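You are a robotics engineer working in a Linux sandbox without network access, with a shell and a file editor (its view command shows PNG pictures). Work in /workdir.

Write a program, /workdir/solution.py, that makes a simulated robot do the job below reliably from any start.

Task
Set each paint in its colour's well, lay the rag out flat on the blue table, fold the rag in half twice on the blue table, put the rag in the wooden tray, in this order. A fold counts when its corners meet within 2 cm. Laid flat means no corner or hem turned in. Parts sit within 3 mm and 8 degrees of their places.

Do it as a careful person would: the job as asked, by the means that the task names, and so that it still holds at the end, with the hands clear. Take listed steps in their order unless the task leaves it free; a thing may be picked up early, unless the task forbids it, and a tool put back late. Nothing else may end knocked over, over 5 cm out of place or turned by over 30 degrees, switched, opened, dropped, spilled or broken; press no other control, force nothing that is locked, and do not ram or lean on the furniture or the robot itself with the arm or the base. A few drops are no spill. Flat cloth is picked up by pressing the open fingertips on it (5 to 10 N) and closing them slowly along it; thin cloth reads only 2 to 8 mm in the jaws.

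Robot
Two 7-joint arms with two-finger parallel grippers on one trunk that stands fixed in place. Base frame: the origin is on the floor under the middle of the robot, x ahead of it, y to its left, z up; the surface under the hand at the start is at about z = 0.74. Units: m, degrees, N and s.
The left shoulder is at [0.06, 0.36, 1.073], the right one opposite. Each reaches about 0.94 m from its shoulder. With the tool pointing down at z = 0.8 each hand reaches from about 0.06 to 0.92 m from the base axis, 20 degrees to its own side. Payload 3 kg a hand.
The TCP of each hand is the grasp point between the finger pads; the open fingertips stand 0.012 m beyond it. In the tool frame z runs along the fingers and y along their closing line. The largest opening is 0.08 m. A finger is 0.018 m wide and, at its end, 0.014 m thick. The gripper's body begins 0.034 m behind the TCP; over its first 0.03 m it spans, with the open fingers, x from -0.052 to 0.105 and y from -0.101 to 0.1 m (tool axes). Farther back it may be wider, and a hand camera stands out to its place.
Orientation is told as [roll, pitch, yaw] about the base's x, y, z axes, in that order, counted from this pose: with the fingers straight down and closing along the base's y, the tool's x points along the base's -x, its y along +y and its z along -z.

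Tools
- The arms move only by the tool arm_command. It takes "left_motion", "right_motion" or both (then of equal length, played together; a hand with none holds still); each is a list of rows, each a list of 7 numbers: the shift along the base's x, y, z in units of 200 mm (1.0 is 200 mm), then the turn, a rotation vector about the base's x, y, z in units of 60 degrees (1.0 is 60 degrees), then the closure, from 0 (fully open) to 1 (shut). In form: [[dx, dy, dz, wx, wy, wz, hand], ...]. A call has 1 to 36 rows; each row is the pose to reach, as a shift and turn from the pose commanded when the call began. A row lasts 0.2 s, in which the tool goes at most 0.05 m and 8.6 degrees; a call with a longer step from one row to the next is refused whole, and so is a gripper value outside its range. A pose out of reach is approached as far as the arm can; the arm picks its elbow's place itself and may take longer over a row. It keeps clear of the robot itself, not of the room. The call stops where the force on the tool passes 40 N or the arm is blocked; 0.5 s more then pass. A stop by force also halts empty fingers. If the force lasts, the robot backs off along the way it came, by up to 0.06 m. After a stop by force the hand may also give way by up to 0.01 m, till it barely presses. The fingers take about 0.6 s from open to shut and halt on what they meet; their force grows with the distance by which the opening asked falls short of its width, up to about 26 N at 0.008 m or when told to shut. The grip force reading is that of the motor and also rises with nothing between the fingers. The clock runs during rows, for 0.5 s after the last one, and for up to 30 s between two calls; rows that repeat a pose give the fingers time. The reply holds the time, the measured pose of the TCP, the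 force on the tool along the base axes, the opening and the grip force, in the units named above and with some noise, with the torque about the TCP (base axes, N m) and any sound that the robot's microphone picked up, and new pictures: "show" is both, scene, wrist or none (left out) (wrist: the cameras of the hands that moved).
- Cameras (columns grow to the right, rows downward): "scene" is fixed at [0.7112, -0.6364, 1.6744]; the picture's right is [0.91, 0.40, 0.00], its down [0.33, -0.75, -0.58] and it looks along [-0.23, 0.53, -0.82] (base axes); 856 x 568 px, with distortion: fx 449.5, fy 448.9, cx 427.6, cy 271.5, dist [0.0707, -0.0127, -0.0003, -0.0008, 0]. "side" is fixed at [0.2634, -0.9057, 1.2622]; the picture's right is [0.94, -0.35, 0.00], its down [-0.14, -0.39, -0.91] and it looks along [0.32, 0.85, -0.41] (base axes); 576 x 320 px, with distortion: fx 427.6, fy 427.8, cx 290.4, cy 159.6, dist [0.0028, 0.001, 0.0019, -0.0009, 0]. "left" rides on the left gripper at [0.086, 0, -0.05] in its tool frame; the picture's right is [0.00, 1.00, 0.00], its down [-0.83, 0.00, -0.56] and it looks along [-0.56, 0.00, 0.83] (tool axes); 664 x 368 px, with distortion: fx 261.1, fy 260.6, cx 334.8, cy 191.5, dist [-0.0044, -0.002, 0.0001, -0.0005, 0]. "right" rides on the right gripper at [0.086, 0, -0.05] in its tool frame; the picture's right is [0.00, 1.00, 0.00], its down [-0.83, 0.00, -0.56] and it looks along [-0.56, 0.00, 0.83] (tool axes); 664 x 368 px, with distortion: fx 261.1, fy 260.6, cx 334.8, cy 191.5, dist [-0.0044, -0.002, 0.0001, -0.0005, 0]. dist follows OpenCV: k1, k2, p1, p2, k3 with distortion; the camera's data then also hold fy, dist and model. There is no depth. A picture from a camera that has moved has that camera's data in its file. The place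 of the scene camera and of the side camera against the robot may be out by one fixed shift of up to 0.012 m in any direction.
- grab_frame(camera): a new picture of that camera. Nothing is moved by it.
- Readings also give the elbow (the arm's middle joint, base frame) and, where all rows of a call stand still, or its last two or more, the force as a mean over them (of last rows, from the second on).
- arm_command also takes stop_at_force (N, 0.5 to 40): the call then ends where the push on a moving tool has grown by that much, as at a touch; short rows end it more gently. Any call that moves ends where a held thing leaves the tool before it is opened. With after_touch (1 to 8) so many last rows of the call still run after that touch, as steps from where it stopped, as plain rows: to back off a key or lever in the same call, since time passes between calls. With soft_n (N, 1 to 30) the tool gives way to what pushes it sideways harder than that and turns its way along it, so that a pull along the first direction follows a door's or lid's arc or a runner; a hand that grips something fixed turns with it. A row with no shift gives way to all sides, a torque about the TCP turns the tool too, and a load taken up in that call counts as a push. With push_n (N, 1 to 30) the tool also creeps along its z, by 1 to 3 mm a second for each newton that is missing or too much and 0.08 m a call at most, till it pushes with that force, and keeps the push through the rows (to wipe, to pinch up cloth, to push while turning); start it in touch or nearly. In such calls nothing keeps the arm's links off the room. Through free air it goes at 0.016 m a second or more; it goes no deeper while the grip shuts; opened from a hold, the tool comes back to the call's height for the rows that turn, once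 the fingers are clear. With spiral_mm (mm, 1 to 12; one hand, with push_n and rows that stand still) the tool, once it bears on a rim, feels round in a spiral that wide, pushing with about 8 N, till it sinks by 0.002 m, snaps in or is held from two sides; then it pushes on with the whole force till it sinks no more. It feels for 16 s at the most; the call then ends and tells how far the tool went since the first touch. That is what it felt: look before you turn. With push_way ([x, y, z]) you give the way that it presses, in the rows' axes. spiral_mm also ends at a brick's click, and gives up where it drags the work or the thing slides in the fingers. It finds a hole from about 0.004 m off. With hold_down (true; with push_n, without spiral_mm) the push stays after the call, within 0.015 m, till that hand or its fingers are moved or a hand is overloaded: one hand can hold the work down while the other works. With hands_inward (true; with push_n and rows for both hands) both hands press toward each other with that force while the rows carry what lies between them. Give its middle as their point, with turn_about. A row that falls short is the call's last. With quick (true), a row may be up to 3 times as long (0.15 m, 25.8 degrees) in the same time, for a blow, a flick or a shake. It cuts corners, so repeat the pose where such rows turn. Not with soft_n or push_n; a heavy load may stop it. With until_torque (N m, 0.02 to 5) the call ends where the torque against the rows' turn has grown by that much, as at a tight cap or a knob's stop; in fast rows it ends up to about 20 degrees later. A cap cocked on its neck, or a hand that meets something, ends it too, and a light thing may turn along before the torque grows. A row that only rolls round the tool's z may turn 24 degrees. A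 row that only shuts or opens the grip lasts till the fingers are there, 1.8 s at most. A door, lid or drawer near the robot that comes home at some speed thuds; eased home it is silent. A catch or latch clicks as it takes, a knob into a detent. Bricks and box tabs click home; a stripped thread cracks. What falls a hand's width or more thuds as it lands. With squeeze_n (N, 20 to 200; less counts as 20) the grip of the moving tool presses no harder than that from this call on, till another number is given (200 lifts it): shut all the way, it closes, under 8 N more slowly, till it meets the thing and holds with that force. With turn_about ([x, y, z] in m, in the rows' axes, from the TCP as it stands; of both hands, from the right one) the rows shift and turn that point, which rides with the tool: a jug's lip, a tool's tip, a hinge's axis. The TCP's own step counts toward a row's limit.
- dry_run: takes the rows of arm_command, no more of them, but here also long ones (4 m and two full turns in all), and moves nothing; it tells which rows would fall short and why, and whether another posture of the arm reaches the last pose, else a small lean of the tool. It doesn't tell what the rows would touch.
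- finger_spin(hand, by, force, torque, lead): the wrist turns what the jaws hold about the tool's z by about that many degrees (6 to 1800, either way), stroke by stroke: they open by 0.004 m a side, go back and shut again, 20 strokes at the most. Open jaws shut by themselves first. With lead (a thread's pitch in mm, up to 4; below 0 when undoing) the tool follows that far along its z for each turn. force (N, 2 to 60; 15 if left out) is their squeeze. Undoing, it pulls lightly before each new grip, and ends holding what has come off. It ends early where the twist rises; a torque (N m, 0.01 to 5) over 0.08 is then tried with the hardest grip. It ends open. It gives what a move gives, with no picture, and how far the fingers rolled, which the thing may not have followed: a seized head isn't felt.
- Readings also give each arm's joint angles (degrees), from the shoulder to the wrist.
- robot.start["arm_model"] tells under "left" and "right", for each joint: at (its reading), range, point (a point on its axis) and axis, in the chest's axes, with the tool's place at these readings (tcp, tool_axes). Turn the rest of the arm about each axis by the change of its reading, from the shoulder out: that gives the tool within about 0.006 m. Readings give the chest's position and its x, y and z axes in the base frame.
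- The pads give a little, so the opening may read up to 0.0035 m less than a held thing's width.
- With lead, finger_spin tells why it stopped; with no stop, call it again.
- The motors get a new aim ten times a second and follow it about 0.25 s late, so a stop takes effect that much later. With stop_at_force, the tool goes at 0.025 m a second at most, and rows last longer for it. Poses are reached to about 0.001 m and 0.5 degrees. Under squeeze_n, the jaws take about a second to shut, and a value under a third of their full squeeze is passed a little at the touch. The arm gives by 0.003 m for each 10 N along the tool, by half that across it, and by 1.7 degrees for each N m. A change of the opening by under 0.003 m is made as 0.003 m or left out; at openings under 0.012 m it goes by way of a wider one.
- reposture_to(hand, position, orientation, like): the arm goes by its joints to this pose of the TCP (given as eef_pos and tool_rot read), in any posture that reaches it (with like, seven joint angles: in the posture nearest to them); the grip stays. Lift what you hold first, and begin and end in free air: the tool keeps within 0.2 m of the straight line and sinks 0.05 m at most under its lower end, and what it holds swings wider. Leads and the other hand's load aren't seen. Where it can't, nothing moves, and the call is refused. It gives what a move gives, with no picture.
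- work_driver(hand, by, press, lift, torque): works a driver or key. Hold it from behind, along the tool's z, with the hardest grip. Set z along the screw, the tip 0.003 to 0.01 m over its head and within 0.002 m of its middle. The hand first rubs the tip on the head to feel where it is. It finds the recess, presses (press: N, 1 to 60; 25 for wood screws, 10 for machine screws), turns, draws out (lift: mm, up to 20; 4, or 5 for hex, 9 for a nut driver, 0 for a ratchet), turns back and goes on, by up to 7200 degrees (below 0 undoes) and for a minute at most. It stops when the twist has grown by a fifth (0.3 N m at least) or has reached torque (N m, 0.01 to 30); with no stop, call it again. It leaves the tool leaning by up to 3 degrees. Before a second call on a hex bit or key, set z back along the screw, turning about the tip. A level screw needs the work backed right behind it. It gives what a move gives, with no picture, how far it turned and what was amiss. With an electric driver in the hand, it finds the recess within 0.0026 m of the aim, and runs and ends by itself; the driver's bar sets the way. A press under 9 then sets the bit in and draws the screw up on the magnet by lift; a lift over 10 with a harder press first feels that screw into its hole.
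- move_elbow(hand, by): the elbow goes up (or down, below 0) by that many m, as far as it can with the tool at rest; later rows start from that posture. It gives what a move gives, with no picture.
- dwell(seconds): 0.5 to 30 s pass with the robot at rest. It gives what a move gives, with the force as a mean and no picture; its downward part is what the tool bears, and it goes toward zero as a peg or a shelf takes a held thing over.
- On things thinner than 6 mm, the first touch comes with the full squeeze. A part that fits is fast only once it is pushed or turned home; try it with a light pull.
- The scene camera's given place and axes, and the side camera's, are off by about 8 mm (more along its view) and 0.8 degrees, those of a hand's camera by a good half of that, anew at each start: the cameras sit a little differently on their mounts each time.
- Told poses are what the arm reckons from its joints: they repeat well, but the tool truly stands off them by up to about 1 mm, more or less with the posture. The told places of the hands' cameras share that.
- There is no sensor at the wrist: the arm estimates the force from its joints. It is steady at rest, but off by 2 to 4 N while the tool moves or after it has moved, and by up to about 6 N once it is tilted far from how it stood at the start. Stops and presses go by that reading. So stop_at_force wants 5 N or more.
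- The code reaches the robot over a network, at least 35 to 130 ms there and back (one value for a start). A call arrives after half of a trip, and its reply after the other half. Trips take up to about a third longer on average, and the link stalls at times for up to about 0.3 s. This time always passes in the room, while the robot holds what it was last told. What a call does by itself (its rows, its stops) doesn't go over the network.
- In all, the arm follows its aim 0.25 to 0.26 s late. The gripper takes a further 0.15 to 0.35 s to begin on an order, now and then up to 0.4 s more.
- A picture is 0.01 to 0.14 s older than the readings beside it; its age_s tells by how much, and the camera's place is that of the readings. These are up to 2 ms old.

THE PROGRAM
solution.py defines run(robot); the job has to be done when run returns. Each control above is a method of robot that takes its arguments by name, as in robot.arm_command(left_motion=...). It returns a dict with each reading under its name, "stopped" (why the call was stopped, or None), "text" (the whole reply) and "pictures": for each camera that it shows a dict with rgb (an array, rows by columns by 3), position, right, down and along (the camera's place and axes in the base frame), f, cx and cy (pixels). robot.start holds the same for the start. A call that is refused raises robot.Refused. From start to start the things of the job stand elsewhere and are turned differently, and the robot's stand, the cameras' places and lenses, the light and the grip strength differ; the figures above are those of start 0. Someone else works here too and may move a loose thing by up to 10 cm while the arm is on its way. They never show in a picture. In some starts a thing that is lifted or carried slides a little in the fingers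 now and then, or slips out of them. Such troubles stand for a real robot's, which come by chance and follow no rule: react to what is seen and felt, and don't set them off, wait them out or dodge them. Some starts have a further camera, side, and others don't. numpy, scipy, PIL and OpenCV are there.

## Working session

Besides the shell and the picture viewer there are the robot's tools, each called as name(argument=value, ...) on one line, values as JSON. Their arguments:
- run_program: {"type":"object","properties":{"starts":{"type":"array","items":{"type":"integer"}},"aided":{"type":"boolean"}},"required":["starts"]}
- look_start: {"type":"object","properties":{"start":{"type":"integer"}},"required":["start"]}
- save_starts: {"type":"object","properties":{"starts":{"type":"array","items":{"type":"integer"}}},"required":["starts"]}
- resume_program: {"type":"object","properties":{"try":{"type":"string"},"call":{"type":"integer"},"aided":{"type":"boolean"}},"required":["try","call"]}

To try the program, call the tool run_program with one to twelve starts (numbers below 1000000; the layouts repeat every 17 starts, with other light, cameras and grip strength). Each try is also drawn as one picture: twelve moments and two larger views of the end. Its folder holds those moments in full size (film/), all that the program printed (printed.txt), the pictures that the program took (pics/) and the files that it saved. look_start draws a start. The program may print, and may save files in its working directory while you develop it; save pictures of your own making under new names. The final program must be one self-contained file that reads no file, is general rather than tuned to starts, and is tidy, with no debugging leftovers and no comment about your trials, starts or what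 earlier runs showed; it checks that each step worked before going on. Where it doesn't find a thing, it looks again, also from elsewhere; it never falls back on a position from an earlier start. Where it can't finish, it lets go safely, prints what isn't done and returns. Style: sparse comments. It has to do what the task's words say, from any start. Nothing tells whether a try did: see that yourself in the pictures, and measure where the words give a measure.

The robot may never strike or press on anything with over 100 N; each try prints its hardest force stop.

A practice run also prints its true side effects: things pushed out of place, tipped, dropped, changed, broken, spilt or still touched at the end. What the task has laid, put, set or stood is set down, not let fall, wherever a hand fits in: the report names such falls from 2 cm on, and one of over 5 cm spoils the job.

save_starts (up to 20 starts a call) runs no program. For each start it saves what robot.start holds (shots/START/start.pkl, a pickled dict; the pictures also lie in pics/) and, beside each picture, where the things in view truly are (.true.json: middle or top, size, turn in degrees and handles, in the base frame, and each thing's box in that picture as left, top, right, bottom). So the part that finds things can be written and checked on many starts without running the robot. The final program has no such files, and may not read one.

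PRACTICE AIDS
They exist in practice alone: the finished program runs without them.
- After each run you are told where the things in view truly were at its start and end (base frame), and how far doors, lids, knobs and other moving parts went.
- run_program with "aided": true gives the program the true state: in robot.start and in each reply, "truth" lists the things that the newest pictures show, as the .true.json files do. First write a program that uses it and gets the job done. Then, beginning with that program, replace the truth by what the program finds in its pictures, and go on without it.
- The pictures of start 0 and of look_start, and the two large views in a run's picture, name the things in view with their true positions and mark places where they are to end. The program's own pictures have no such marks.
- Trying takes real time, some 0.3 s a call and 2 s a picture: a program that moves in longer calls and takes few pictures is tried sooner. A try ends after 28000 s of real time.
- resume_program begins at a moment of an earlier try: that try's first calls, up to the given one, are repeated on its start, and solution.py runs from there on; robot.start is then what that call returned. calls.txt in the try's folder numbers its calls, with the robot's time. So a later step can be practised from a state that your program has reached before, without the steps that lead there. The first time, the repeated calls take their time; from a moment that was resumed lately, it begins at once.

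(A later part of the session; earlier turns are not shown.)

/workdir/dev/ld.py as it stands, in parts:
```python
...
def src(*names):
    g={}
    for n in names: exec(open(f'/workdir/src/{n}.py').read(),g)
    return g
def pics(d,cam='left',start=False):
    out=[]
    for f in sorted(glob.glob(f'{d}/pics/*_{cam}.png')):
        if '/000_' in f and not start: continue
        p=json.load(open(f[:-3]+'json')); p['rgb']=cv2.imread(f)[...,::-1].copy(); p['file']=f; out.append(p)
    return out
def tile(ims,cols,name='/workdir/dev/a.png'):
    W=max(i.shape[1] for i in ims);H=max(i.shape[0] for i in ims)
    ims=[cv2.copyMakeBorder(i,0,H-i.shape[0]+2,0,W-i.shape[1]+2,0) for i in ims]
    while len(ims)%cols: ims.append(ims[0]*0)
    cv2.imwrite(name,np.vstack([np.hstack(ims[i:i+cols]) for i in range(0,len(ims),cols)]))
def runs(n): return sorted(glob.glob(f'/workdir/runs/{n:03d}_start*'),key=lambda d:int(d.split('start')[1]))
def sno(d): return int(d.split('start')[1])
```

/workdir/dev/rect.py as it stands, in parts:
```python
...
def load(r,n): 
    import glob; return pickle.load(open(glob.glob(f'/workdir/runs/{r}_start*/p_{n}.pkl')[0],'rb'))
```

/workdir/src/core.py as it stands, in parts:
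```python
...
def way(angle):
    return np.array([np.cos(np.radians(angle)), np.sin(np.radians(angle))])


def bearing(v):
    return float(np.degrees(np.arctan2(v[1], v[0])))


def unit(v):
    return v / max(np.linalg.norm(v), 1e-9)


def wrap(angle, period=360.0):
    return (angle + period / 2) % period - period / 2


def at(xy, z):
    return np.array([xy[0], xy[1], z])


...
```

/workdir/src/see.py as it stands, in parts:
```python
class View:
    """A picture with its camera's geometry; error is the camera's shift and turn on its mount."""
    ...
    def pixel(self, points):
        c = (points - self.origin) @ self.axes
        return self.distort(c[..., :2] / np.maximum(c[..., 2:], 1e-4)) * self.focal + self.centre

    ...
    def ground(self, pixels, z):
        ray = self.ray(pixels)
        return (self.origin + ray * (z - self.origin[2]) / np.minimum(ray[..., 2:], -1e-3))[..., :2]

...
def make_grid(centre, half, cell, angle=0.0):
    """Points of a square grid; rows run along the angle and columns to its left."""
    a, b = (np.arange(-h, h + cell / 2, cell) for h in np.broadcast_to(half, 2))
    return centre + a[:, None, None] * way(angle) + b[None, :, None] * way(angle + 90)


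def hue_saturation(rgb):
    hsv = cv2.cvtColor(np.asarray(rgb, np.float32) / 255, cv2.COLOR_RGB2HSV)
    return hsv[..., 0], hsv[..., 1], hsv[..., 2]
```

```bash
cd /workdir && cat dev/spy.py dev/ld.py dev/lay.py dev/c1.py dev/rect.py
```

```text
import os as _os, time as _time, json as _json
_LOG = open('log.txt', 'w')
def log(*a): print(*a, file=_LOG, flush=True)
np.set_printoptions(precision=4, suppress=True, linewidth=200)
class Spy:
    def __init__(s, r):
        s.r = r; s.start = r.start; s.Refused = r.Refused; s.n = 0; s.truth = r.start.get('truth'); s.last = r.start
    def __getattr__(s, name):
        f = getattr(s.r, name)
        def call(**k):
            t0 = _time.time(); r = f(**k); s.n += 1
            if r.get('truth'): s.truth = r['truth']
            if name == 'grab_frame':
                log(f"#{s.n} pic {k['camera']}")
                if r.get('truth'): _json.dump(r['truth'], open(f'truth_{s.n}.json', 'w'))
                return r
            s.last = r
            hs = [h for h in ('left', 'right') if h + '_motion' in k or k.get('hand') == h]
            o = ' '.join(f'{a}={v}' for a, v in k.items() if not a.endswith('_motion'))
            log(f"#{s.n} t={r.get('time')} ({_time.time()-t0:.0f}s) {name if name!='arm_command' else len(k[hs[0]+'_motion'])} {o}")
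            for h in hs: log(f"    {h[0]} {r[h+'_eef_pos']} {r[h+'_tool_rot']} F={r[h+'_contact_force']} gap={r[h+'_finger_gap']} gf={r[h+'_grasp_force']} q={[round(x) for x in r[h+'_joint angles']]}")
            if r.get('stopped'): log('    STOP', r['stopped'])
            for l in r['text'].split('\n'):
                if l and not l.startswith(('left_', 'right_', 'time', 'chest', 'stopped in', 'stops so far')) and 'joints allow' not in l: log('    TEXT', l)
            return r
        return call
    def thing(s, name): return [t for t in s.truth if t['name'] == name]
def variant(tag):
    for i in range(100):
        try: _os.mkdir(f'/tmp/var_{tag}_{i}'); return i
        except FileExistsError: pass
import glob,json,cv2,numpy as np,sys,os
sys.path.insert(0,'/workdir/dev')
def src(*names):
    g={}
    for n in names: exec(open(f'/workdir/src/{n}.py').read(),g)
    return g
def pics(d,cam='left',start=False):
    out=[]
    for f in sorted(glob.glob(f'{d}/pics/*_{cam}.png')):
        if '/000_' in f and not start: continue
        p=json.load(open(f[:-3]+'json')); p['rgb']=cv2.imread(f)[...,::-1].copy(); p['file']=f; out.append(p)
    return out
def tile(ims,cols,name='/workdir/dev/a.png'):
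    W=max(i.shape[1] for i in ims);H=max(i.shape[0] for i in ims)
    ims=[cv2.copyMakeBorder(i,0,H-i.shape[0]+2,0,W-i.shape[1]+2,0) for i in ims]
    while len(ims)%cols: ims.append(ims[0]*0)
    cv2.imwrite(name,np.vstack([np.hstack(ims[i:i+cols]) for i in range(0,len(ims),cols)]))
def runs(n): return sorted(glob.glob(f'/workdir/runs/{n:03d}_start*'),key=lambda d:int(d.split('start')[1]))
def sno(d): return int(d.split('start')[1])
import json,pickle,numpy as np,cv2
def truth(s):
    T={}
    import glob
    for f in glob.glob(f'/workdir/shots/{s}/pics/000_*.true.json'):
        for t in json.load(open(f))['things']:
            t.pop('box',None); T[json.dumps(t)]=t
    return list(T.values())
def rect(c,size,yaw):
    a=np.radians(yaw);R=np.array([[np.cos(a),-np.sin(a)],[np.sin(a),np.cos(a)]])
    return np.array([[-1,-1],[1,-1],[1,1],[-1,1]])*np.array(size[:2])/2@R.T+c[:2]
if __name__=='__main__':
    ims=[]
    K=300
    def px(p): p=np.atleast_2d(p); return np.round(np.c_[(0.95-p[:,1])*K,(1.22-p[:,0])*K]).astype(np.int32)
    for s in range(17):
        im=np.full((int(1.02*K),int(1.6*K),3),255,np.uint8)
        occ=np.ones((1400,1700),np.uint8)
        def P(p): return np.round((p+[0,0.7])*1000).astype(np.int32)[:,::-1]
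        T=sorted(truth(s),key=lambda t:t['name']!='blue table')
        for t in T:
            if t['name']=='blue table':
                r=rect(t['top'],t['size'],t['yaw']);cv2.fillPoly(im,[px(r)],(240,210,190));cv2.fillPoly(occ,[P(r)],0)
            elif t['name']=='rag': cv2.polylines(im,[px(np.array(t['own_corners']))],True,(0,0,255))
            elif 'centre' in t:
                r=rect(t['centre'],t['size'],t['yaw']);cv2.fillPoly(im,[px(r)],(90,90,90));cv2.fillPoly(occ,[P(r)],1)
        for y in(.36,-.36):
            cv2.circle(im,tuple(px([.06,y])[0].tolist()),int(.79*K),(0,140,0));cv2.circle(im,tuple(px([.06,y])[0].tolist()),int(.87*K),(0,200,200))
        D=cv2.distanceTransform(1-occ,cv2.DIST_L2,5)
        best=[]
        g=np.linspace(-.15,.15,16);G=np.array([(a,b) for a in g for b in g])
        C=np.array([(x,y) for x in np.arange(.35,.95,.01) for y in np.arange(-.45,.5,.01)])
        for yaw in range(-45,45,5):
            a=np.radians(yaw);R=np.array([[np.cos(a),-np.sin(a)],[np.sin(a),np.cos(a)]])
            Q=C[:,None]+G@R.T
            I=np.round((Q+[0,.7])*1000).astype(int)
            cl=D[I[...,0],I[...,1]].min(1)
            K4=Q[:,[0,15,240,255]]
            reach=np.minimum(np.linalg.norm(K4-[.06,.36],axis=2),np.linalg.norm(K4-[.06,-.36],axis=2)).max(1)
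            for i in np.where(cl>4)[0]: best.append((reach[i],cl[i],*C[i],yaw))
        best.sort()
        for sel,col in((lambda b:b[3]>-.1,(255,0,0)),(lambda b:b[3]<=-.1,(255,0,255))):
            B=[b for b in best if sel(b)]
            if B: cv2.polylines(im,[px(rect(np.array(B[0][2:4]),(.3,.3),B[0][4]))],True,col);print(s,np.round(B[0],3))
        cv2.putText(im,str(s),(5,20),0,.7,(0,0,0),2)
        ims.append(im)
    ims+= [ims[0]*0]*3
    cv2.imwrite('/workdir/dev/a.png',np.vstack([np.hstack(ims[i:i+4]) for i in range(0,20,4)]))

def run(robot):
    robot = Spy(robot); rig = Rig(robot); log(_os.getcwd())
    try: log('variant', variant('c1'))
    except Exception as e: log(repr(e))
    rig.move(left=rig.aim_camera('left', np.array([0.50, 0.45, 1.19]), 0, 8), right=([0.35, -0.48, 1.05], facing(60), None), rest=1)
    rig.picture('left')
    g = np.array(robot.thing('grey paint tray')[0]['centre']); p = robot.thing('enamel palette')[0]; pc = np.array(p['centre'])
    rig.picture('scene')
    rig.move(left=rig.aim_camera('left', np.array([0.50, 0.0, 1.19]), 0, 8), rest=1); rig.picture('left')
    m = (g + pc) / 2
    for c, h, yaw, f in ((m, 0.28, 0, 0), (m, 0.28, 90, 0), (g, 0.16, 0, 0), (pc, 0.16, wrap(p['yaw'] - 90, 180), 0), (m, 0.28, -90, 0), (m, 0.22, -90, 30)):
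        c = c[:2] + way(yaw) * h * (0.15 - np.tan(np.radians(f)))
        rig.move(left=rig.aim_camera('left', at(c, TABLE_Z + h), yaw, f), rest=1); rig.picture('left')
    rig.raise_elbow('left'); rig.raise_elbow('right')
import pickle,cv2,numpy as np,sys
def proj(p,P):
    d=P-np.array(p['position']); R=np.array([p['right'],p['down'],p['along']]); c=d@R.T
    x,y=c[...,0]/c[...,2],c[...,1]/c[...,2]; k=p['dist']; r=x*x+y*y; f=1+k[0]*r+k[1]*r*r
    return np.stack([(x*f+2*k[2]*x*y+k[3]*(r+2*x*x))*p['f']+p['cx'],(y*f+k[2]*(r+2*y*y)+2*k[3]*x*y)*p['fy']+p['cy']],-1)
def top(p,c,half=0.2,res=0.0005,z=0.742,a=0):
    g=np.arange(-half,half,res); X,Y=np.meshgrid(-g,-g,indexing='ij'); a=np.radians(a)
    P=np.stack([c[0]+X*np.cos(a)-Y*np.sin(a),c[1]+X*np.sin(a)+Y*np.cos(a),X*0+z],-1)
    return cv2.remap(p['rgb'],proj(p,P).astype(np.float32),None,cv2.INTER_CUBIC)[...,::-1].copy()
def load(r,n): 
    import glob; return pickle.load(open(glob.glob(f'/workdir/runs/{r}_start*/p_{n}.pkl')[0],'rb'))
```

```bash
cd /workdir && cat dev/base0.py; ls dev/e*.py
```

```text
import numpy as np, cv2, time, pickle
from scipy.spatial.transform import Rotation as Rot
LOG=open('log.txt','w')
def log(*a): print(*a,file=LOG,flush=True)
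DOWN = np.diag([-1.0, 1.0, -1.0])
def ori(yaw=0, pitch=0, roll=0):
    return Rot.from_euler('xyz', [roll, pitch, yaw], degrees=True).as_matrix() @ DOWN
class B:
    def __init__(s, robot):
        s.r = robot; s.last = robot.start; s.grip = {h: (max(0,1-robot.start[h+'_finger_gap']/0.08) if robot.start[h+'_finger_gap']>0.014 else 1.0) for h in ('left','right')}
        s.cmd = {h: s.pose(h) for h in s.grip}; s.n=0; s.log=[]
    def pose(s, h):
        return np.array(s.last[h + '_eef_pos'], float), Rot.from_euler('xyz', s.last[h + '_tool_rot'], degrees=True).as_matrix() @ DOWN
    def go(s, step=0.04, turn=8.0, hold=0, n=None, **kw):
        paths = {h: kw.pop(h) for h in ('left', 'right') if h in kw}
        paths = {h: (p if isinstance(p, list) else [p]) for h, p in paths.items()}
        cur = {h: (*s.cmd[h], s.grip[h]) for h in paths}
        rows = {h: [] for h in paths}
        for i in range(len(next(iter(paths.values())))):
            nxt = {h: tuple(c if v is None else (np.array(v,float) if j<2 else v) for j,(v, c) in enumerate(zip(paths[h][i], cur[h]))) for h in paths}
            nxt = {h: (v[0], lean(h,v[0],v[1]), v[2]) for h,v in nxt.items()}
            rv = {h: Rot.from_matrix(nxt[h][1] @ cur[h][1].T).as_rotvec() for h in paths}
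            k = n or max(1, *(int(np.ceil(max(np.linalg.norm(nxt[h][0] - cur[h][0]) / step, np.degrees(np.linalg.norm(rv[h])) / turn))) for h in paths))
            for h in paths:
                for t in np.arange(1, k + 1) / k:
                    rows[h].append((cur[h][0] + t * (nxt[h][0] - cur[h][0]), Rot.from_rotvec(t * rv[h]).as_matrix() @ cur[h][1], cur[h][2] + t * (nxt[h][2] - cur[h][2])))
            cur = nxt
        for h in paths: rows[h] += [rows[h][-1]] * hold
        N = len(next(iter(rows.values())))
        for a in range(0, N, 36):
            args = {h + '_motion': [[*((p - s.cmd[h][0]) / 0.2).tolist(), *(Rot.from_matrix(R @ s.cmd[h][1].T).as_rotvec(degrees=True) / 60).tolist(), float(np.clip(g,0,1))] for p, R, g in rows[h][a:a + 36]] for h in paths}
            t0=time.time()
            s.last = s.r.arm_command(**args, **kw)
            for h in paths:
                p, R, g = rows[h][a:a + 36][-1]
                s.grip[h] = g
                mp, mR = s.pose(h)
                s.cmd[h] = (mp, mR) if s.last['stopped'] or 'push_n' in kw or 'out of reach' in s.last['text'] else (p, R)
                log(f"{h[0]} t={s.last['time']} {time.time()-t0:.0f}s {mp} F={s.last[h+'_contact_force']} gap={s.last[h+'_finger_gap']} gf={s.last[h+'_grasp_force']}", (s.last['stopped'] or '')[:17])
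            extra=[l for l in s.last['text'].split('\n') if not l.startswith(('left_','right_','time','chest'))]
            extra=[l for l in extra if 'joints allow' not in l and not l.startswith(('stopped in','stops so far'))]
            if extra: log('   TEXT',extra)
            for t in s.last.get('truth') or []:
                if t['name']=='rag': log('     rag',t['own_corners'],t['top_z'],t['lies_open'])
            if s.last['stopped']: break
        return s.last
    def pic(s, cam, name=None):
        r = s.r.grab_frame(camera=cam)
        s.truth = r.get('truth')
        for t in s.truth or []:
            if t['name']=='rag': log('RAG',name,t['own_corners'],t['top_z'],t['lies_open'], {k:v for k,v in t.items() if k not in('own_corners','top_z','lies_open','corners','box','name')})
        p=r['pictures'][cam]
        pickle.dump(dict(p,truth=s.truth,pose=s.pose(cam) if cam in s.grip else None),open(f'p_{name or s.n}.pkl','wb')); s.n+=1
        return p
    def thing(s,name):
        return [t for t in s.truth if t['name']==name]

    def look(b,c,h,yaw,name,hand='left',pitch=34):
        R=ori(yaw,pitch); cam=np.array([c[0],c[1],0.74+h])
        b.go(**{hand:(cam-R@[0.086,0,-0.05],R,None)},hold=1); b.pic(hand,name)
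    def pinch(b,pts,op=0.04,force=7,shift=None):
        g=1-op/0.08
        b.go(**{h:([*p[:2],0.80],R,g) for h,(p,R) in pts.items()},hold=2)
        b.go(**{h:([*p[:2],0.762],R,g) for h,(p,R) in pts.items()})
        for h,(p,R) in pts.items(): b.go(**{h:([*p[:2],0.745],R,g)},stop_at_force=6)
        if shift is None: b.go(**{h:(None,None,1) for h in pts},n=1,hold=3,push_n=force,squeeze_n=26)
        else:
            b.go(**{h:(b.cmd[h][0]+[*shift,0],None,0.84) for h in pts},n=max(2,int((op-0.0128)/0.004)),push_n=force)
            b.go(**{h:(None,None,1) for h in pts},n=1,hold=3,push_n=force,squeeze_n=26)
        b.go(**{h:(b.cmd[h][0]+[0,0,0.004],None,1) for h in pts},n=1,hold=3)

    def rag(b):
        return np.array([t for t in b.last.get('truth') or b.truth if t['name']=='rag'][0]['own_corners'])
    def cs(b):
        b.pic('scene'); return np.array(b.thing('rag')[0]['own_corners'])[:,:2]
    def rel(b,dz,g=None,hands=('left','right'),**k):
        b.go(**{h:(b.cmd[h][0]+dz,None,g) for h in hands},**k)
    def pin(b,h,p,R,op,force=7,shift=(0,0),rate=0.004,z0=0.80):
        g=1-op/0.08
        b.go(**{h:[([*p,0.88],R,g),([*p,0.764],R,g)]},hold=1)
        b.go(**{h:([*p,0.745],R,g)},stop_at_force=6)
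        if rate:
            n=max(1,int((op-0.0128)/rate))
            b.go(**{h:(b.cmd[h][0]+[*(np.array(shift)+[1e-5,0]),0],None,0.84)},n=n,push_n=force)
        b.go(**{h:(None,None,1)},n=1,hold=3,push_n=force,squeeze_n=26)
    def outl(b):
        b.pic('scene'); t=b.thing('rag')[0]; return np.array(t['own_corners'])[:,:2],np.array(t['corners'])[:,:2]
    def pin2(b,h,p,R,op,force=7,rate=0.004):
        g=1-op/0.08
        b.go(**{h:[([*p,0.82],R,g),([*p,0.766],R,g)]},hold=1)
        b.go(**{h:([*p,0.745],R,g)},stop_at_force=6)
        if rate:
            n=max(1,int((op-0.0128)/rate))
            b.go(**{h:(b.cmd[h][0]+[1e-5,0,0],None,0.84)},n=n,push_n=force)
        b.go(**{h:(None,None,1)},n=1,hold=3,push_n=force,squeeze_n=26)
        b.go(**{h:(b.cmd[h][0]+[0,0,0.003],None,1)},n=1,hold=1)
    def pin3(b,h,op,force=7,rate=0.004):
        b.go(**{h:([*b.cmd[h][0][:2],0.745],None,None)},stop_at_force=6)
        if rate:
            n=max(1,int((op-0.0128)/rate))
            b.go(**{h:(b.cmd[h][0]+[1e-5,0,0],None,0.84)},n=n,push_n=force)
        b.go(**{h:(None,None,1)},n=1,hold=3,push_n=force,squeeze_n=26)
        b.go(**{h:(b.cmd[h][0]+[0,0,0.003],None,1)},n=1,hold=1)
    def watch(b,h,cam,at):
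        d=np.array(at,float)-cam; R=ori(ang(d),34-np.degrees(np.arctan2(np.linalg.norm(d[:2]),-d[2])))
        b.go(**{h:(np.array(cam)-R@[0.086,0,-0.05],R,0)},hold=1)
    def sweep(b,pts,op=0.06,push=7,sq=200,n=8):
        # pts: hand -> (edge point, inward dir, R)
        g=1-op/0.08; P={h:e+d*(op/2-0.008) for h,(e,d,R) in pts.items()}
        b.go(**{h:[([*P[h],0.80],R,g),([*P[h],0.768],R,g)] for h,(e,d,R) in pts.items()},hold=1)
        for h in pts: b.go(**{h:([*P[h],0.745],None,g)},stop_at_force=6)
        b.go(**{h:(b.cmd[h][0]+[*(d*(op-0.0128)/2),0],None,0.84) for h,(e,d,R) in pts.items()},n=n,push_n=push,squeeze_n=sq)
        b.go(**{h:(None,None,1) for h in pts},n=1,hold=2,push_n=push,squeeze_n=sq)
        b.go(**{h:(b.cmd[h][0]+[0,0,0.004],None,1) for h in pts},n=1,hold=1)
    def path(b,c,a,P,w,t=0,**k):
        u,v=uv(a),uv(a+90)
        b.go(left=[([*(c+u*x+v*w/2),z],ori(a-90,t),None) for x,z in P],right=[([*(c+u*x-v*w/2),z],ori(a+90,t),None) for x,z in P],**k)
    def drag(b,h,p,d,R,push=4,name='d'):
        b.go(**{h:[([*p,0.80],R,1),([*p,0.77],R,1)]},hold=1)
        b.go(**{h:([*p,0.745],None,1)},stop_at_force=5)
        b.go(**{h:(b.cmd[h][0]+[1e-5,0,0],None,1)},n=1,hold=2,push_n=push); b.pic('scene',name+'0')
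        b.go(**{h:(b.cmd[h][0]+[*d,0],None,1)},step=0.005,hold=1,push_n=push); b.pic('scene',name+'1')
        b.rel([0,0,.06],hands=[h],step=0.02); b.pic(h,name+'2')
def ang(v): return np.degrees(np.arctan2(v[1],v[0]))
def uv(a): return np.array([np.cos(np.radians(a)),np.sin(np.radians(a))])
def un(v): return v/np.linalg.norm(v)

def wrist_dist(h,p,R):
    z=R[:,2]; d=p-0.207*z-np.array([0.06,0.36 if h=='left' else -0.36,1.073]); q=d-(d@z)*z
    return np.linalg.norm(d-0.088*un(q))
def lean(h,p,R):
    r=un(p[:2]-[0.06,0.36 if h=='left' else -0.36]); ax=np.array([r[1],-r[0],0])
    for a in range(0,50):
        Q=Rot.from_rotvec(ax*np.radians(a)).as_matrix()@R
        if wrist_dist(h,p,Q)<(0.705 if a==0 else 0.70): break
    return Q

def midpinch(b,L,Rr,a,t=-12,push=8,name='m'):
    u,v=uv(a),uv(a+90); RL,RR=ori(a-90,t),ori(a+90,t)
    b.go(left=([*(L+0.10*v),0.92],RL,0),right=([*(Rr-0.10*v),0.92],RR,0))
    b.go(right=[([*(Rr-0.06*v),0.86],RR,0),([*Rr,0.80],RR,0),([*Rr,0.768],RR,0)],left=[([*(L+0.06*v),0.86],RL,0),([*L,0.80],RL,0),([*L,0.768],RL,0)],hold=1)
    for h in ('left','right'): b.go(**{h:([*b.cmd[h][0][:2],0.745],None,None)},stop_at_force=6)
    b.rel([1e-5,0,0],None,n=1,hold=1,push_n=push)
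    b.rel([1e-5,0,0],0.84,n=12,push_n=push)
    b.rel([0,0,0],1,n=1,hold=2,push_n=push,squeeze_n=26); b.pic('left',name+'1'); b.pic('right',name+'2')

def uvlog(b,S,a,name,cam='scene'):
    b.pic(cam,name); c=np.array(b.thing('rag')[0]['own_corners']); d=c[:,:2]-S
    log('UV',name,'u',np.round(d@uv(a)*1000).astype(int),'v',np.round(d@uv(a+90)*1000).astype(int),'z',np.round(c[:,2]*1000-740).astype(int),'max',int(1000*max(np.linalg.norm(p-q) for p in c for q in c)),b.last['left_finger_gap'],b.last['right_finger_gap'])
def down(b,L,Rr,a,g=0,t=-12,push=8,gr=None):
    gr=g if gr is None else gr
    u,v=uv(a),uv(a+90); RL,RR=ori(a-90,t),ori(a+90,t)
    b.go(right=[([*(Rr-0.06*v),0.88],RR,gr),([*Rr,0.80],RR,gr),([*Rr,0.768],RR,gr)],left=[([*(L+0.06*v),0.88],RL,g),([*L,0.80],RL,g),([*L,0.768],RL,g)],hold=1)
    for h in ('left','right'): b.go(**{h:([*b.cmd[h][0][:2],0.745],None,None)},stop_at_force=6)
    b.rel([1e-5,0,0],None,n=1,hold=1,push_n=push)

def midfold(b,L,Rr,a,th,c0,op,stop,n,lift=0.007,top=0.93,t=-12,P=None,end=0.77):
    w=np.linalg.norm(L-Rr); m=(L+Rr)/2; g=1-op/0.08
    down(b,L,Rr,a,g,t)
    b.rel([1e-5,0,0],1-stop/0.08,n=max(2,int((op-stop)/0.0055)),push_n=8); uvlog(b,m,a,n+'c')
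    b.rel([0,0,lift],None,n=1); b.pic('left',n+'l0'); b.pic('right',n+'r0')
    b.rel([0,0,0],1,n=1,hold=2,squeeze_n=26); uvlog(b,m,a,n+'d');b.pic('left',n+'l1'); b.pic('right',n+'r1')
    b.path(m,a,[(0,0.83),(0,top)],w,t,step=0.025,hold=1)
    for aa in np.linspace(a,th,3)[1:]: b.path(c0,aa,[(-0.10,top)],w,t)
    b.path(c0,th,[(-0.12,top-0.02)],w,t,hold=3); uvlog(b,c0,th,n+'f')
    b.path(c0,th,P or [(-0.12,0.885),(-0.04,0.865),(0.02,0.84),(0.06,0.805),(0.08,end)],w,t,step=0.025,hold=1); b.pic('left',n+'h1');b.pic('right',n+'h2');uvlog(b,c0,th,n+'g')
    b.go(left=(None,None,0.3),right=(None,None,0.3),n=1,hold=1)
    b.rel([0,0,.06],step=0.02);b.rel([0,0,.06]);b.pic('left',n+'l4');b.pic('right',n+'l5');uvlog(b,c0,th,n+'h')
def fold1(b,op=0.06,stop=0.026,du=0,th=-45,c0=(0.56,0.05),inset=0.016,**k):
    c,o=b.outl()
    A=(c[0]+c[3])/2; Bb=(c[1]+c[2])/2; v=un(A-Bb); a=ang(v)-90; u=uv(a)
    L=A-inset*v+du*u; Rr=Bb+inset*v+du*u
    b.go(left=([*(L+0.06*v),0.92],ori(a-90,-12),0),right=([*(Rr-0.06*v),0.92],ori(a+90,-12),0))
    midfold(b,L,Rr,a,th,np.array(c0),op,stop,'A',**k)
def fold2(b,op=0.08,stop=0.034,du=-0.01,th=0,c0=(0.54,0.08),i1=0.018,i2=0.016,**k):
    c,o=b.outl()
    S=c.mean(0); u=un(c[0]+c[3]-c[1]-c[2]); a=ang(u); v=uv(a+90)
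    W=np.sort((S-o)@v)[2:].mean(); log('W',W)
    L=S-i1*v+du*u; Rr=S-(W-i2)*v+du*u
    b.go(left=([*(L+0.10*v),0.92],ori(a-90,-12),0),right=([*(Rr-0.10*v),0.92],ori(a+90,-12),0))
    midfold(b,L,Rr,a,th,np.array(c0),op,stop,'B',**k)

def form(b,c,a,P,w,t=-12,**k):
    u,v=uv(a),uv(a+90); T=lambda r: Rot.from_rotvec(np.r_[v,0]*np.radians(r)).as_matrix()
    b.go(left=[([*(c+u*x+v*w/2),z],T(r)@ori(a-90,t),None) for x,z,r in P],right=[([*(c+u*x-v*w/2),z],T(r)@ori(a+90,t),None) for x,z,r in P],**k)
def midfold(b,L,Rr,a,th,c0,op,stop,n,lift=0.006,top=0.94,t=-12,P=None,end=0.768,roll=22,pull=0.0):
    w=np.linalg.norm(L-Rr); m=(L+Rr)/2; g=1-op/0.08
    down(b,L,Rr,a,g,t)
    b.rel([1e-5,0,0],1-stop/0.08,n=max(2,int((op-stop)/0.0055)),push_n=8); uvlog(b,m,a,n+'c')
    b.rel([0,0,lift],None,n=1); b.pic('left',n+'l0'); b.pic('right',n+'r0')
    b.rel([0,0,0],1,n=1,hold=2,squeeze_n=26); uvlog(b,m,a,n+'d');b.pic('left',n+'l1'); b.pic('right',n+'r1')
    w+=pull
    b.path(m,a,[(0,0.83),(0,top)],w,t,step=0.025,hold=1)
    for aa in np.linspace(a,th,3)[1:]: b.path(c0,aa,[(-0.12,top)],w,t)
    b.path(c0,th,[(-0.14,top-0.015)],w,t,hold=3); uvlog(b,c0,th,n+'f')
    form(b,c0,th,P or [(-0.12,0.90,0),(-0.05,0.88,roll/2),(0.0,0.85,roll),(0.045,0.81,roll),(0.08,end,roll)],w,t,step=0.025,hold=1); b.pic('left',n+'h1');b.pic('right',n+'h2');uvlog(b,c0,th,n+'g')
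    b.go(left=(None,None,0.5),right=(None,None,0.5),n=1,hold=1)
    form(b,c0,th,[(0.10,0.83,roll),(0.05,0.89,0)],w,t,step=0.025);b.pic('left',n+'l4');b.pic('right',n+'l5');uvlog(b,c0,th,n+'h')
def fold1(b,op=0.06,stop=0.024,du=0,th=-45,c0=(0.56,0.05),inset=0.016,**k):
    c,o=b.outl()
    A=(c[2]+c[3])/2; Bb=(c[1]+c[0])/2; v=un(A-Bb); a=ang(v)-90; u=uv(a)
    L=A-(inset-0.008)*v+du*u; Rr=Bb+inset*v+du*u
    b.go(left=([*(L+0.04*v),0.92],ori(-100,-12),0),right=([*(Rr-0.06*v),0.92],ori(a+90,-12),0))
    midfold(b,L,Rr,a,th,np.array(c0),op,stop,'A',**k)
def fold2(b,op=0.06,stop=0.024,du=-0.01,th=0,c0=(0.56,0.08),i1=0.02,i2=0.018,**k):
    c,o=b.outl()
    S=c.mean(0); u=un(c[2]+c[3]-c[1]-c[0]); a=ang(u); v=uv(a+90)
    W=np.sort((S-o)@v)[2:].mean(); log('W',W)
    L=S-i1*v+du*u; Rr=S-(W-i2)*v+du*u
    b.go(left=([*(L+0.10*v),0.92],ori(a-90,-12),0),right=([*(Rr-0.10*v),0.92],ori(a+90,-12),0))
    midfold(b,L,Rr,a,th,np.array(c0),op,stop,'B',**k)
dev/e1.py
dev/e10.py
dev/e11.py
dev/e12.py
dev/e13.py
dev/e14.py
dev/e15.py
dev/e16.py
dev/e17.py
dev/e18.py
dev/e19.py
dev/e2.py
dev/e20.py
dev/e21.py
dev/e22.py
dev/e23.py
dev/e24.py
dev/e25.py
dev/e26.py
dev/e27.py
dev/e3.py
dev/e4.py
dev/e5.py
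dev/e6.py
dev/e6a.py
dev/e7.py
dev/e8.py
dev/e9.py
```

```bash
cd /workdir && python -c "
from dev.ld import *
P=pics('runs/032_start3')
print([p['file'] for p in P])
tile([p['rgb'][...,::-1] for p in P],3)
"; ls runs/032_start3; python -c "
import json;T=json.load(open('/workdir/runs/032_start3/truth_2.json'))
for t in T: print(t)"
```

```text
['runs/032_start3/pics/002_left.png', 'runs/032_start3/pics/005_left.png', 'runs/032_start3/pics/008_left.png', 'runs/032_start3/pics/010_left.png', 'runs/032_start3/pics/013_left.png', 'runs/032_start3/pics/015_left.png', 'runs/032_start3/pics/018_left.png', 'runs/032_start3/pics/020_left.png']
calls.txt
film
film.png
log.txt
pics
printed.txt
solution.py
truth_11.json
truth_13.json
truth_15.json
truth_17.json
truth_2.json
truth_3.json
truth_5.json
truth_7.json
truth_9.json
{'name': 'enamel palette', 'centre': [0.725, 0.496, 0.745], 'size': [0.224, 0.084, 0.01], 'yaw': 147.0, 'tilt': 0, 'foot_top_z': [0.74, 0.75]}
{'name': 'paint pan', 'centre': [0.518, 0.484, 0.751], 'size': [0.028, 0.044, 0.015], 'yaw': -90.0, 'tilt': 0, 'foot_top_z': [0.744, 0.759]}
{'name': 'paint pan', 'centre': [0.518, 0.391, 0.751], 'size': [0.028, 0.044, 0.015], 'yaw': -85.0, 'tilt': 0, 'foot_top_z': [0.744, 0.759]}
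{'name': 'paint pan', 'centre': [0.518, 0.577, 0.751], 'size': [0.028, 0.044, 0.015], 'yaw': -95.0, 'tilt': 0, 'foot_top_z': [0.744, 0.759]}
{'name': 'paint pan', 'centre': [0.518, 0.53, 0.751], 'size': [0.028, 0.044, 0.015], 'yaw': -85.0, 'tilt': 0, 'foot_top_z': [0.744, 0.759]}
{'name': 'paint pan', 'centre': [0.518, 0.438, 0.751], 'size': [0.028, 0.044, 0.015], 'yaw': -95.0, 'tilt': 0, 'foot_top_z': [0.744, 0.759]}
{'name': 'rag', 'centre': [0.667, 0.194, 0.75], 'corners': [[0.529, 0.12, 0.744], [0.814, 0.073, 0.741], [0.804, 0.285, 0.741], [0.531, 0.308, 0.742]], 'top_z': 0.783, 'own_corners': [[0.526, 0.294, 0.741], [0.529, 0.12, 0.744], [0.814, 0.073, 0.741], [0.804, 0.285, 0.741]], 'lies_open': 0.59}
{'name': 'blue table', 'top': [0.795, 0.19, 0.74], 'size': [1.38, 0.68], 'yaw': 90.0}
{'name': 'cloth tray', 'top': [0.716, -0.063, 0.745], 'size': [0.23, 0.23], 'yaw': -87.0}
{'name': 'grey paint tray', 'centre': [0.518, 0.484, 0.745], 'size': [0.25, 0.08, 0.011], 'yaw': -90.0, 'tilt': 0, 'foot_top_z': [0.74, 0.751]}
```

View /workdir/dev/a.png

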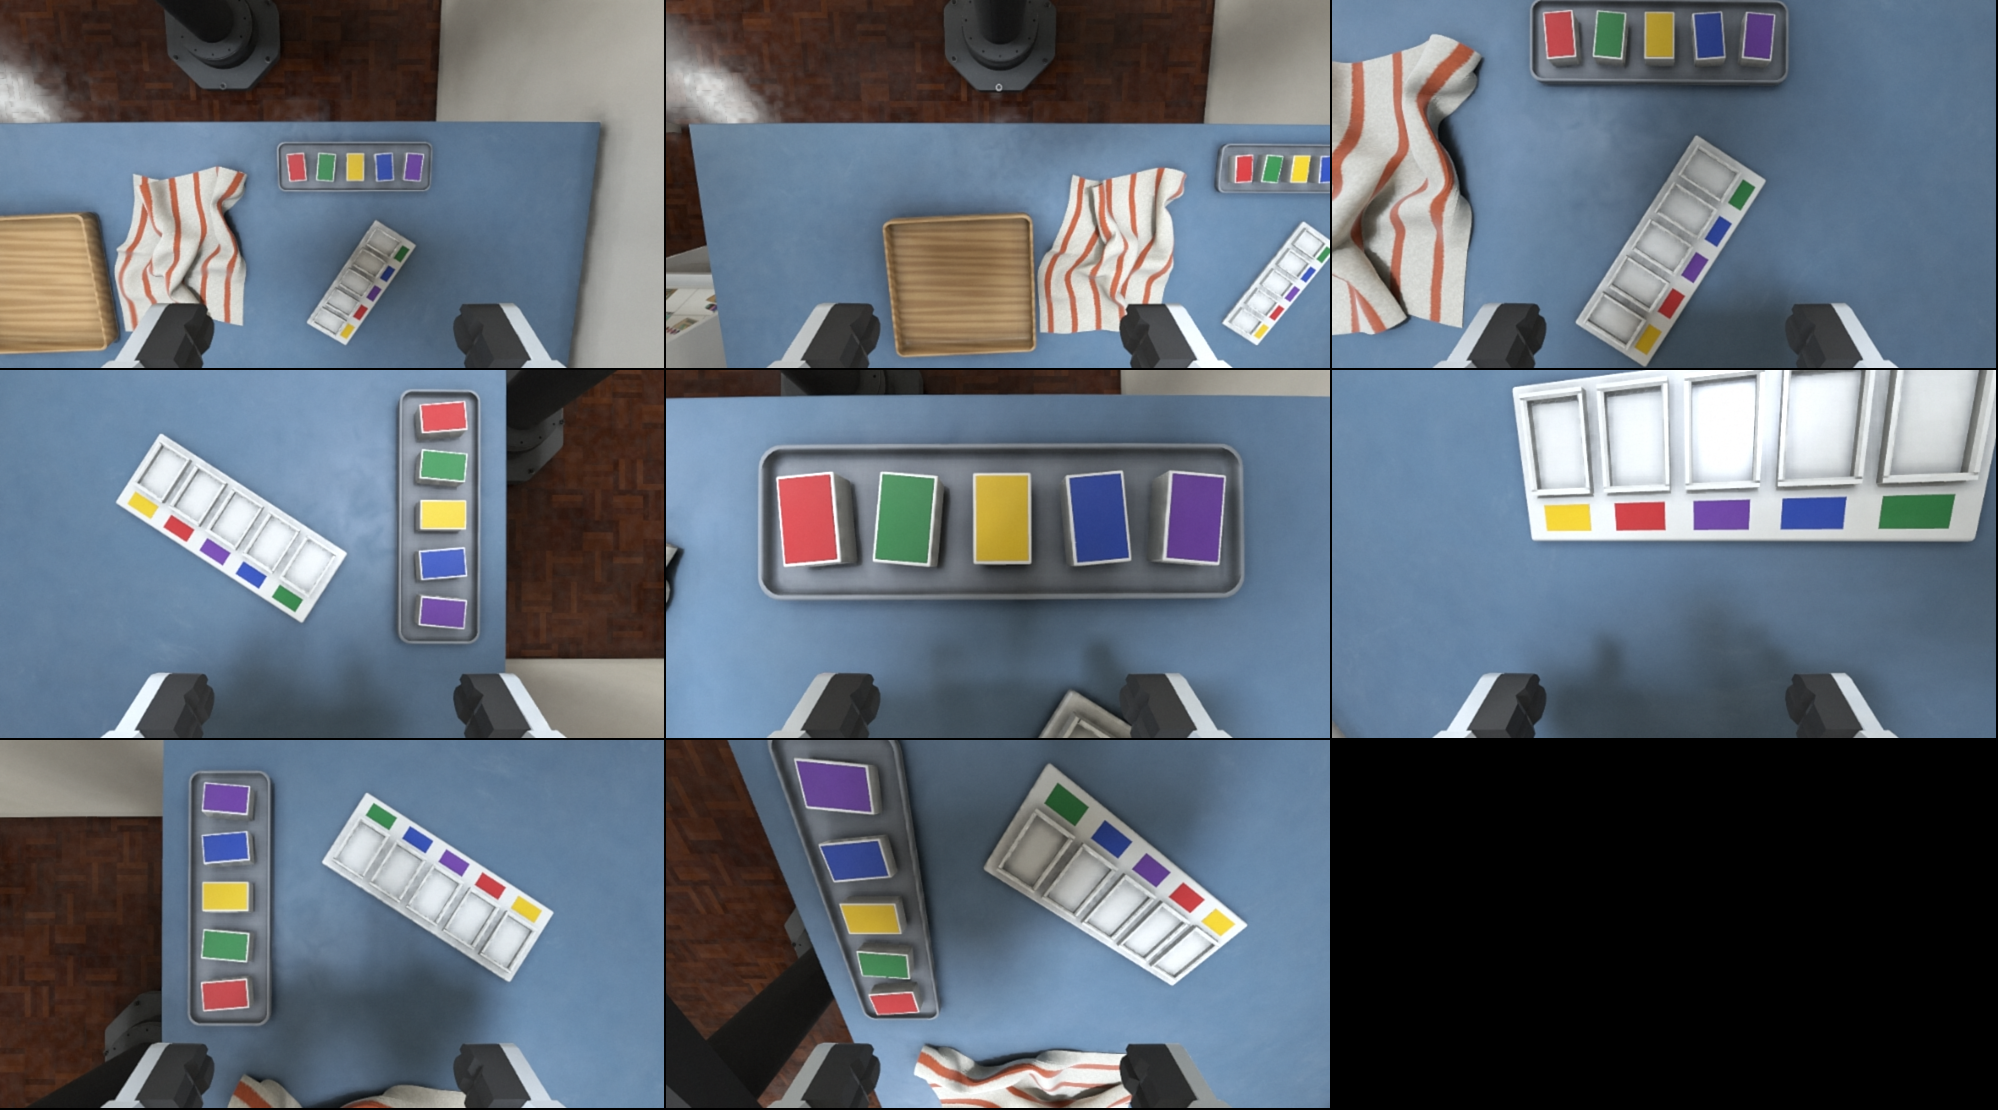

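```bash
cd /workdir && cat > src/patch.py <<'EOF'


COLOURS = {'red': (357, 14, 0.42), 'yellow': (47, 13, 0.45), 'green': (130, 38, 0.25),
           'blue': (231, 14, 0.45), 'purple': (274, 25, 0.33)}
PAN_TOP = 0.759
PATCH = {'pan': (PAN_TOP, 0.042, 0.026), 'swatch': (0.744, 0.028, 0.015)}


def rectangle(points, cell):
    """Middle, bearing, length, width and fullness of a region given by its grid points."""
    spread, axes = np.linalg.eigh(np.cov(points.T))
    width, length = np.sqrt(12 * np.maximum(spread, 1e-12))
    return points.mean(0), bearing(axes[:, 1]), length, width, len(points) * cell ** 2 / (length * width)


def measure_patch(view, share, pixel, z):
    cell = 0.0003
    grid = make_grid(view.ground(pixel, z), 0.036, cell)
    plan, inside = view.plan(grid, z, share)
    labels = cv2.connectedComponents(((plan > 0.5) & inside).astype(np.uint8))[1]
    region = labels == labels[len(labels) // 2, len(labels) // 2]
    if not labels[region][0] or region.sum() < 200:
        return None
    return rectangle(grid[region], cell)


def find_patches(view, slack=0.1):
    """The paints and the palette's swatches that are wholly in view: {(kind, colour): (middle, bearing)}."""
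    rgb = view.rgb.astype(np.float32)
    chroma = rgb - rgb.mean(-1, keepdims=True)
    hue, saturation, value = hue_saturation(cv2.GaussianBlur(rgb, (0, 0), 0.8))
    found, misfit = {}, {}
    for colour, (middle, reach, least) in COLOURS.items():
        mask = (np.abs(wrap(hue - middle)) < reach) & (saturation > least) & (value > 0.12)
        count, labels, stats, centres = cv2.connectedComponentsWithStats(mask.astype(np.uint8))
        for i in range(1, count):
            x, y, w, h, area = stats[i]
            if area < 25 or min(x, y, rgb.shape[1] - x - w, rgb.shape[0] - y - h) < 2 or area < 0.35 * w * h:
                continue
            tint = np.median(chroma[labels == i], 0)
            share = chroma @ (tint / (tint @ tint))
            share *= cv2.dilate((labels == i).astype(np.uint8), np.ones((5, 5), np.uint8))
            for kind, (z, length, width) in PATCH.items():
                shape = measure_patch(view, share, centres[i], z)
                if shape is None:
                    continue
                off = max(abs(shape[2] - length) - slack * length, abs(shape[3] - width) - slack * width)
                if off < 0.002 and shape[4] > 0.95 and off < misfit.get((kind, colour), 1):
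                    found[kind, colour], misfit[kind, colour] = shape, off
    return found


def calibrate(pictures):
    """The error of a hand camera's mount that makes its pictures agree on where the patches are."""
    views = [View(p) for p in pictures]
    sights = [{k: v.pixel(at(f[0], PATCH[k[0]][0])) for k, f in find_patches(v, 0.15).items()} for v in views]
    keys = [k for k in itertools.product(PATCH, COLOURS) if sum(k in s for s in sights) > 1]

    def misses(error):
        views = [View(p, error) for p in pictures]
        out = []
        for k in keys:
            places = np.array([v.ground(s[k], PATCH[k[0]][0]) for v, s in zip(views, sights) if k in s])
            out += list((places - places.mean(0)).ravel() / 0.0003)
        return np.r_[out, error / np.repeat([0.008, 0.012], 3)]
    fit = least_squares(misses, np.zeros(6), x_scale=0.005, loss='soft_l1')
    return fit.x, 0.0003 * np.percentile(np.abs(fit.fun), 90), len(fit.fun)
EOF
cat > dev/t1.py <<'EOF'
from ld import *
import time
g=src('core','see','patch'); globals().update(g)
np.set_printoptions(precision=4,suppress=True,linewidth=200)
for d in runs(32):
    P=pics(d); T=json.load(open(d+'/truth_2.json'))
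    t0=time.time(); e,r,n=calibrate(P)
    print(sno(d),np.round(e[:3]*1000,1),np.round(np.degrees(e[3:]),2),round(r*1000,2),n,round(time.time()-t0,1),[len(find_patches(View(p,e))) for p in P])
    F=[find_patches(View(p,e)) for p in P]
    pans=np.array([t['centre'][:2] for t in T if t['name']=='paint pan'])
    err=[];
    for c in COLOURS:
        m=np.mean([f['pan',c][0] for f in F if ('pan',c) in f],0); err.append(m-pans[np.argmin(np.linalg.norm(pans-m,axis=1))])
    print('   pan err',np.round(np.mean(err,0)*1000,1),'size',np.mean([v[2:] for f in F[2:] for k,v in f.items() if k[0]=='pan'],0),'sw',np.mean([v[2:] for f in F[2:] for k,v in f.items() if k[0]=='swatch'],0))
    pal=[t for t in T if t['name']=='enamel palette'][0]
    S=np.array([np.mean([f['swatch',c][0] for f in F if ('swatch',c) in f],0) for c in ('green','blue','purple','red','yellow')])-pal['centre'][:2]
    print('   sw',np.round(S@way(pal['yaw'])*1000,1),np.round(S@way(pal['yaw']+90)*1000,1))
EOF
python dev/t1.py
```

```text
0 [ 2.1 -1.8 -2.3] [-0.25  0.38 -0.  ] 0.59 136 1.2 [10, 5, 10, 10, 5, 5, 10, 10]
   pan err [-0.3  0.5] size [0.0403 0.0245 1.0043] sw [0.0275 0.0146 1.0085]
   sw [ 87.5  44.4   1.3 -41.7 -84.7] [-28.2 -28.4 -28.6 -29.  -29.2]
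1 [-0.1 -3.3 -1.4] [0.27 0.41 0.42] 0.37 140 1.3 [10, 8, 10, 10, 5, 5, 10, 9]
   pan err [1.1 0.1] size [0.0402 0.0244 1.004 ] sw [0.0274 0.0145 1.0093]
   sw [ 87.1  44.    0.9 -42.3 -85.5] [-27.5 -27.7 -27.8 -28.  -28.2]
2 [ 3.2  2.2 11.9] [-0.1  -0.14 -0.33] 0.48 124 1.1 [10, 10, 5, 9, 5, 5, 5, 10]
   pan err [-1.  -0.4] size [0.0404 0.0246 1.0039] sw [0.0277 0.0147 1.0061]
   sw [ 87.3  44.2   1.1 -41.9 -85. ] [-28.3 -28.3 -28.4 -28.4 -28.4]
3 [ 0.1 -2.4 16.1] [ 0.42  0.17 -0.13] 0.42 140 1.1 [10, 7, 10, 10, 5, 5, 10, 10]
   pan err [ 0.8 -0.1] size [0.0403 0.0245 1.0043] sw [0.0275 0.0145 1.0078]
   sw [ 85.9  42.6  -0.5 -43.7 -86.9] [-28.2 -28.6 -29.  -29.4 -29.8]
4 [-1.8  1.9 -6.8] [0.12 0.79 0.24] 0.56 108 0.9 [7, 4, 5, 10, 5, 0, 10, 10]
   pan err [0.5 0. ] size [0.0399 0.0241 1.0053] sw [0.0268 0.014  1.0126]
   sw [ 86.6  43.5   0.3 -42.5 -85.6] [-29.4 -29.3 -29.2 -29.2 -29.1]
6 [-3.7 -2.3 -5.4] [-0.31 -0.14 -0.24] 0.54 138 1.0 [10, 8, 10, 9, 5, 5, 10, 9]
   pan err [ 0.7 -0.2] size [0.0396 0.0239 1.005 ] sw [0.0267 0.0139 1.0126]
   sw [ 85.2  42.1  -0.7 -43.8 -86.7] [-28.7 -28.8 -29.  -29.2 -29.3]
7 [-1.8  5.8 -1.4] [-0.14  0.29  0.27] 0.53 148 1.3 [10, 10, 10, 10, 6, 5, 10, 10]
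   pan err [ 0.2 -0.4] size [0.0397 0.024  1.0056] sw [0.0269 0.014  1.0111]
   sw [ 85.9  42.9  -0.1 -43.1 -86.3] [-30.2 -29.8 -29.5 -29.1 -28.7]
9 [3.3 2.1 0.4] [-0.17  0.33  0.4 ] 0.35 142 1.9 [10, 9, 10, 10, 6, 5, 9, 9]
   pan err [ 0.4 -0.6] size [0.0402 0.0244 1.0041] sw [0.0274 0.0145 1.0094]
   sw [ 86.8  43.7   0.8 -42.4 -85.4] [-28.4 -28.4 -28.3 -28.3 -28.3]
11 [-3.   6.1  1.8] [-0.05  0.33  0.48] 0.48 146 1.4 [10, 9, 10, 10, 6, 5, 10, 10]
   pan err [ 0.8 -0.5] size [0.0403 0.0245 1.0038] sw [0.0275 0.0145 1.0083]
   sw [ 86.7  43.6   0.5 -42.6 -85.7] [-28.6 -28.7 -29.  -29.2 -29.4]
12 [4.8 3.5 5.3] [0.37 0.32 0.07] 0.3 142 1.4 [10, 5, 10, 10, 8, 5, 10, 10]
   pan err [-0.4 -0.3] size [0.0402 0.0244 1.0038] sw [0.0274 0.0145 1.0078]
   sw [ 86.1  43.1  -0.  -42.9 -86. ] [-29.6 -29.3 -29.1 -28.8 -28.6]
13 [1.6 1.7 1. ] [-0.47 -0.32  0.04] 0.55 136 1.3 [10, 10, 10, 8, 5, 5, 9, 8]
   pan err [ 0.9 -0.8] size [0.0399 0.0241 1.0055] sw [0.0268 0.0139 1.0111]
   sw [ 85.3  42.1  -1.1 -44.2 -87.2] [-28.6 -28.8 -29.1 -29.4 -29.4]
15 [-1.6 -1.3  7.3] [ 0.24  0.19 -0.13] 0.34 142 1.5 [10, 9, 10, 10, 5, 5, 10, 9]
   pan err [-0.2 -0.1] size [0.0402 0.0244 1.0037] sw [0.0274 0.0145 1.0081]
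   sw [ 86.5  43.4   0.4 -42.6 -85.6] [-28.4 -28.3 -28.2 -28.1 -28. ]
```

```bash
cd /workdir && cat > dev/t2.py <<'EOF'
from ld import *
g=src('core','see','patch'); globals().update(g)
np.set_printoptions(precision=4,suppress=True,linewidth=200)
ims={0.75:[],0.744:[]}
for d in runs(32):
    P=pics(d); e,r,n=calibrate(P)
    V=[View(p,e) for p in P]; F=[find_patches(v) for v in V]
    # triangulate z
    zs={}
    for k in F[0]:
        A=np.zeros((3,3));b=np.zeros(3)
        for v,f in zip(V,F):
            if k in f:
                u=unit(at(f[k][0],PATCH[k[0]][0])-v.origin); M=np.eye(3)-np.outer(u,u); A+=M;b+=M@v.origin
        zs.setdefault(k[0],[]).append(np.linalg.lstsq(A,b,rcond=None)[0][2])
    print(sno(d),{k:round(np.median(v),4) for k,v in zs.items()})
    order=('green','blue','purple','red','yellow')
    for i in (2,3,5,6):
        f=F[i]
        if not all(('swatch',c) in f for c in order): continue
        S=np.array([f['swatch',c][0] for c in order]); a=bearing(S[0]-S[-1])
        grid=make_grid(S.mean(0)+0.029*way(a+90),(0.05,0.12),0.000125,a+90)
        for z in ims:
            im,ins=V[i].plan(grid,z)
            if ins.all(): ims[z].append(im/np.percentile(im,95)*230)
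print(len(ims[.75]))
out=[]
for z in ims:
    m=np.clip(np.mean(ims[z],0),0,255); m=np.clip((m-100)*1.9,0,255).astype(np.uint8)[...,::-1].copy()
    if z==.75:
        gr=m.mean(2)
        print('rows',[(round((i-400)*.125,1),int(gr[i,900:1020].mean())) for i in range(230,760,4)])
        print('cols',[(round((i-960)*.125,1),int(gr[380:560,i].mean())) for i in range(780,1140,4)])
    for k in range(-12,13): cv2.line(m,(960+k*80,395),(960+k*80,405),(0,0,255))
    for k in range(-5,6): cv2.line(m,(955,400+k*80),(965,400+k*80),(0,0,255))
    out.append(m)
tile(out,1)
EOF
python dev/t2.py
```

```text
bash:  4264 Killed                     python dev/t2.py
```

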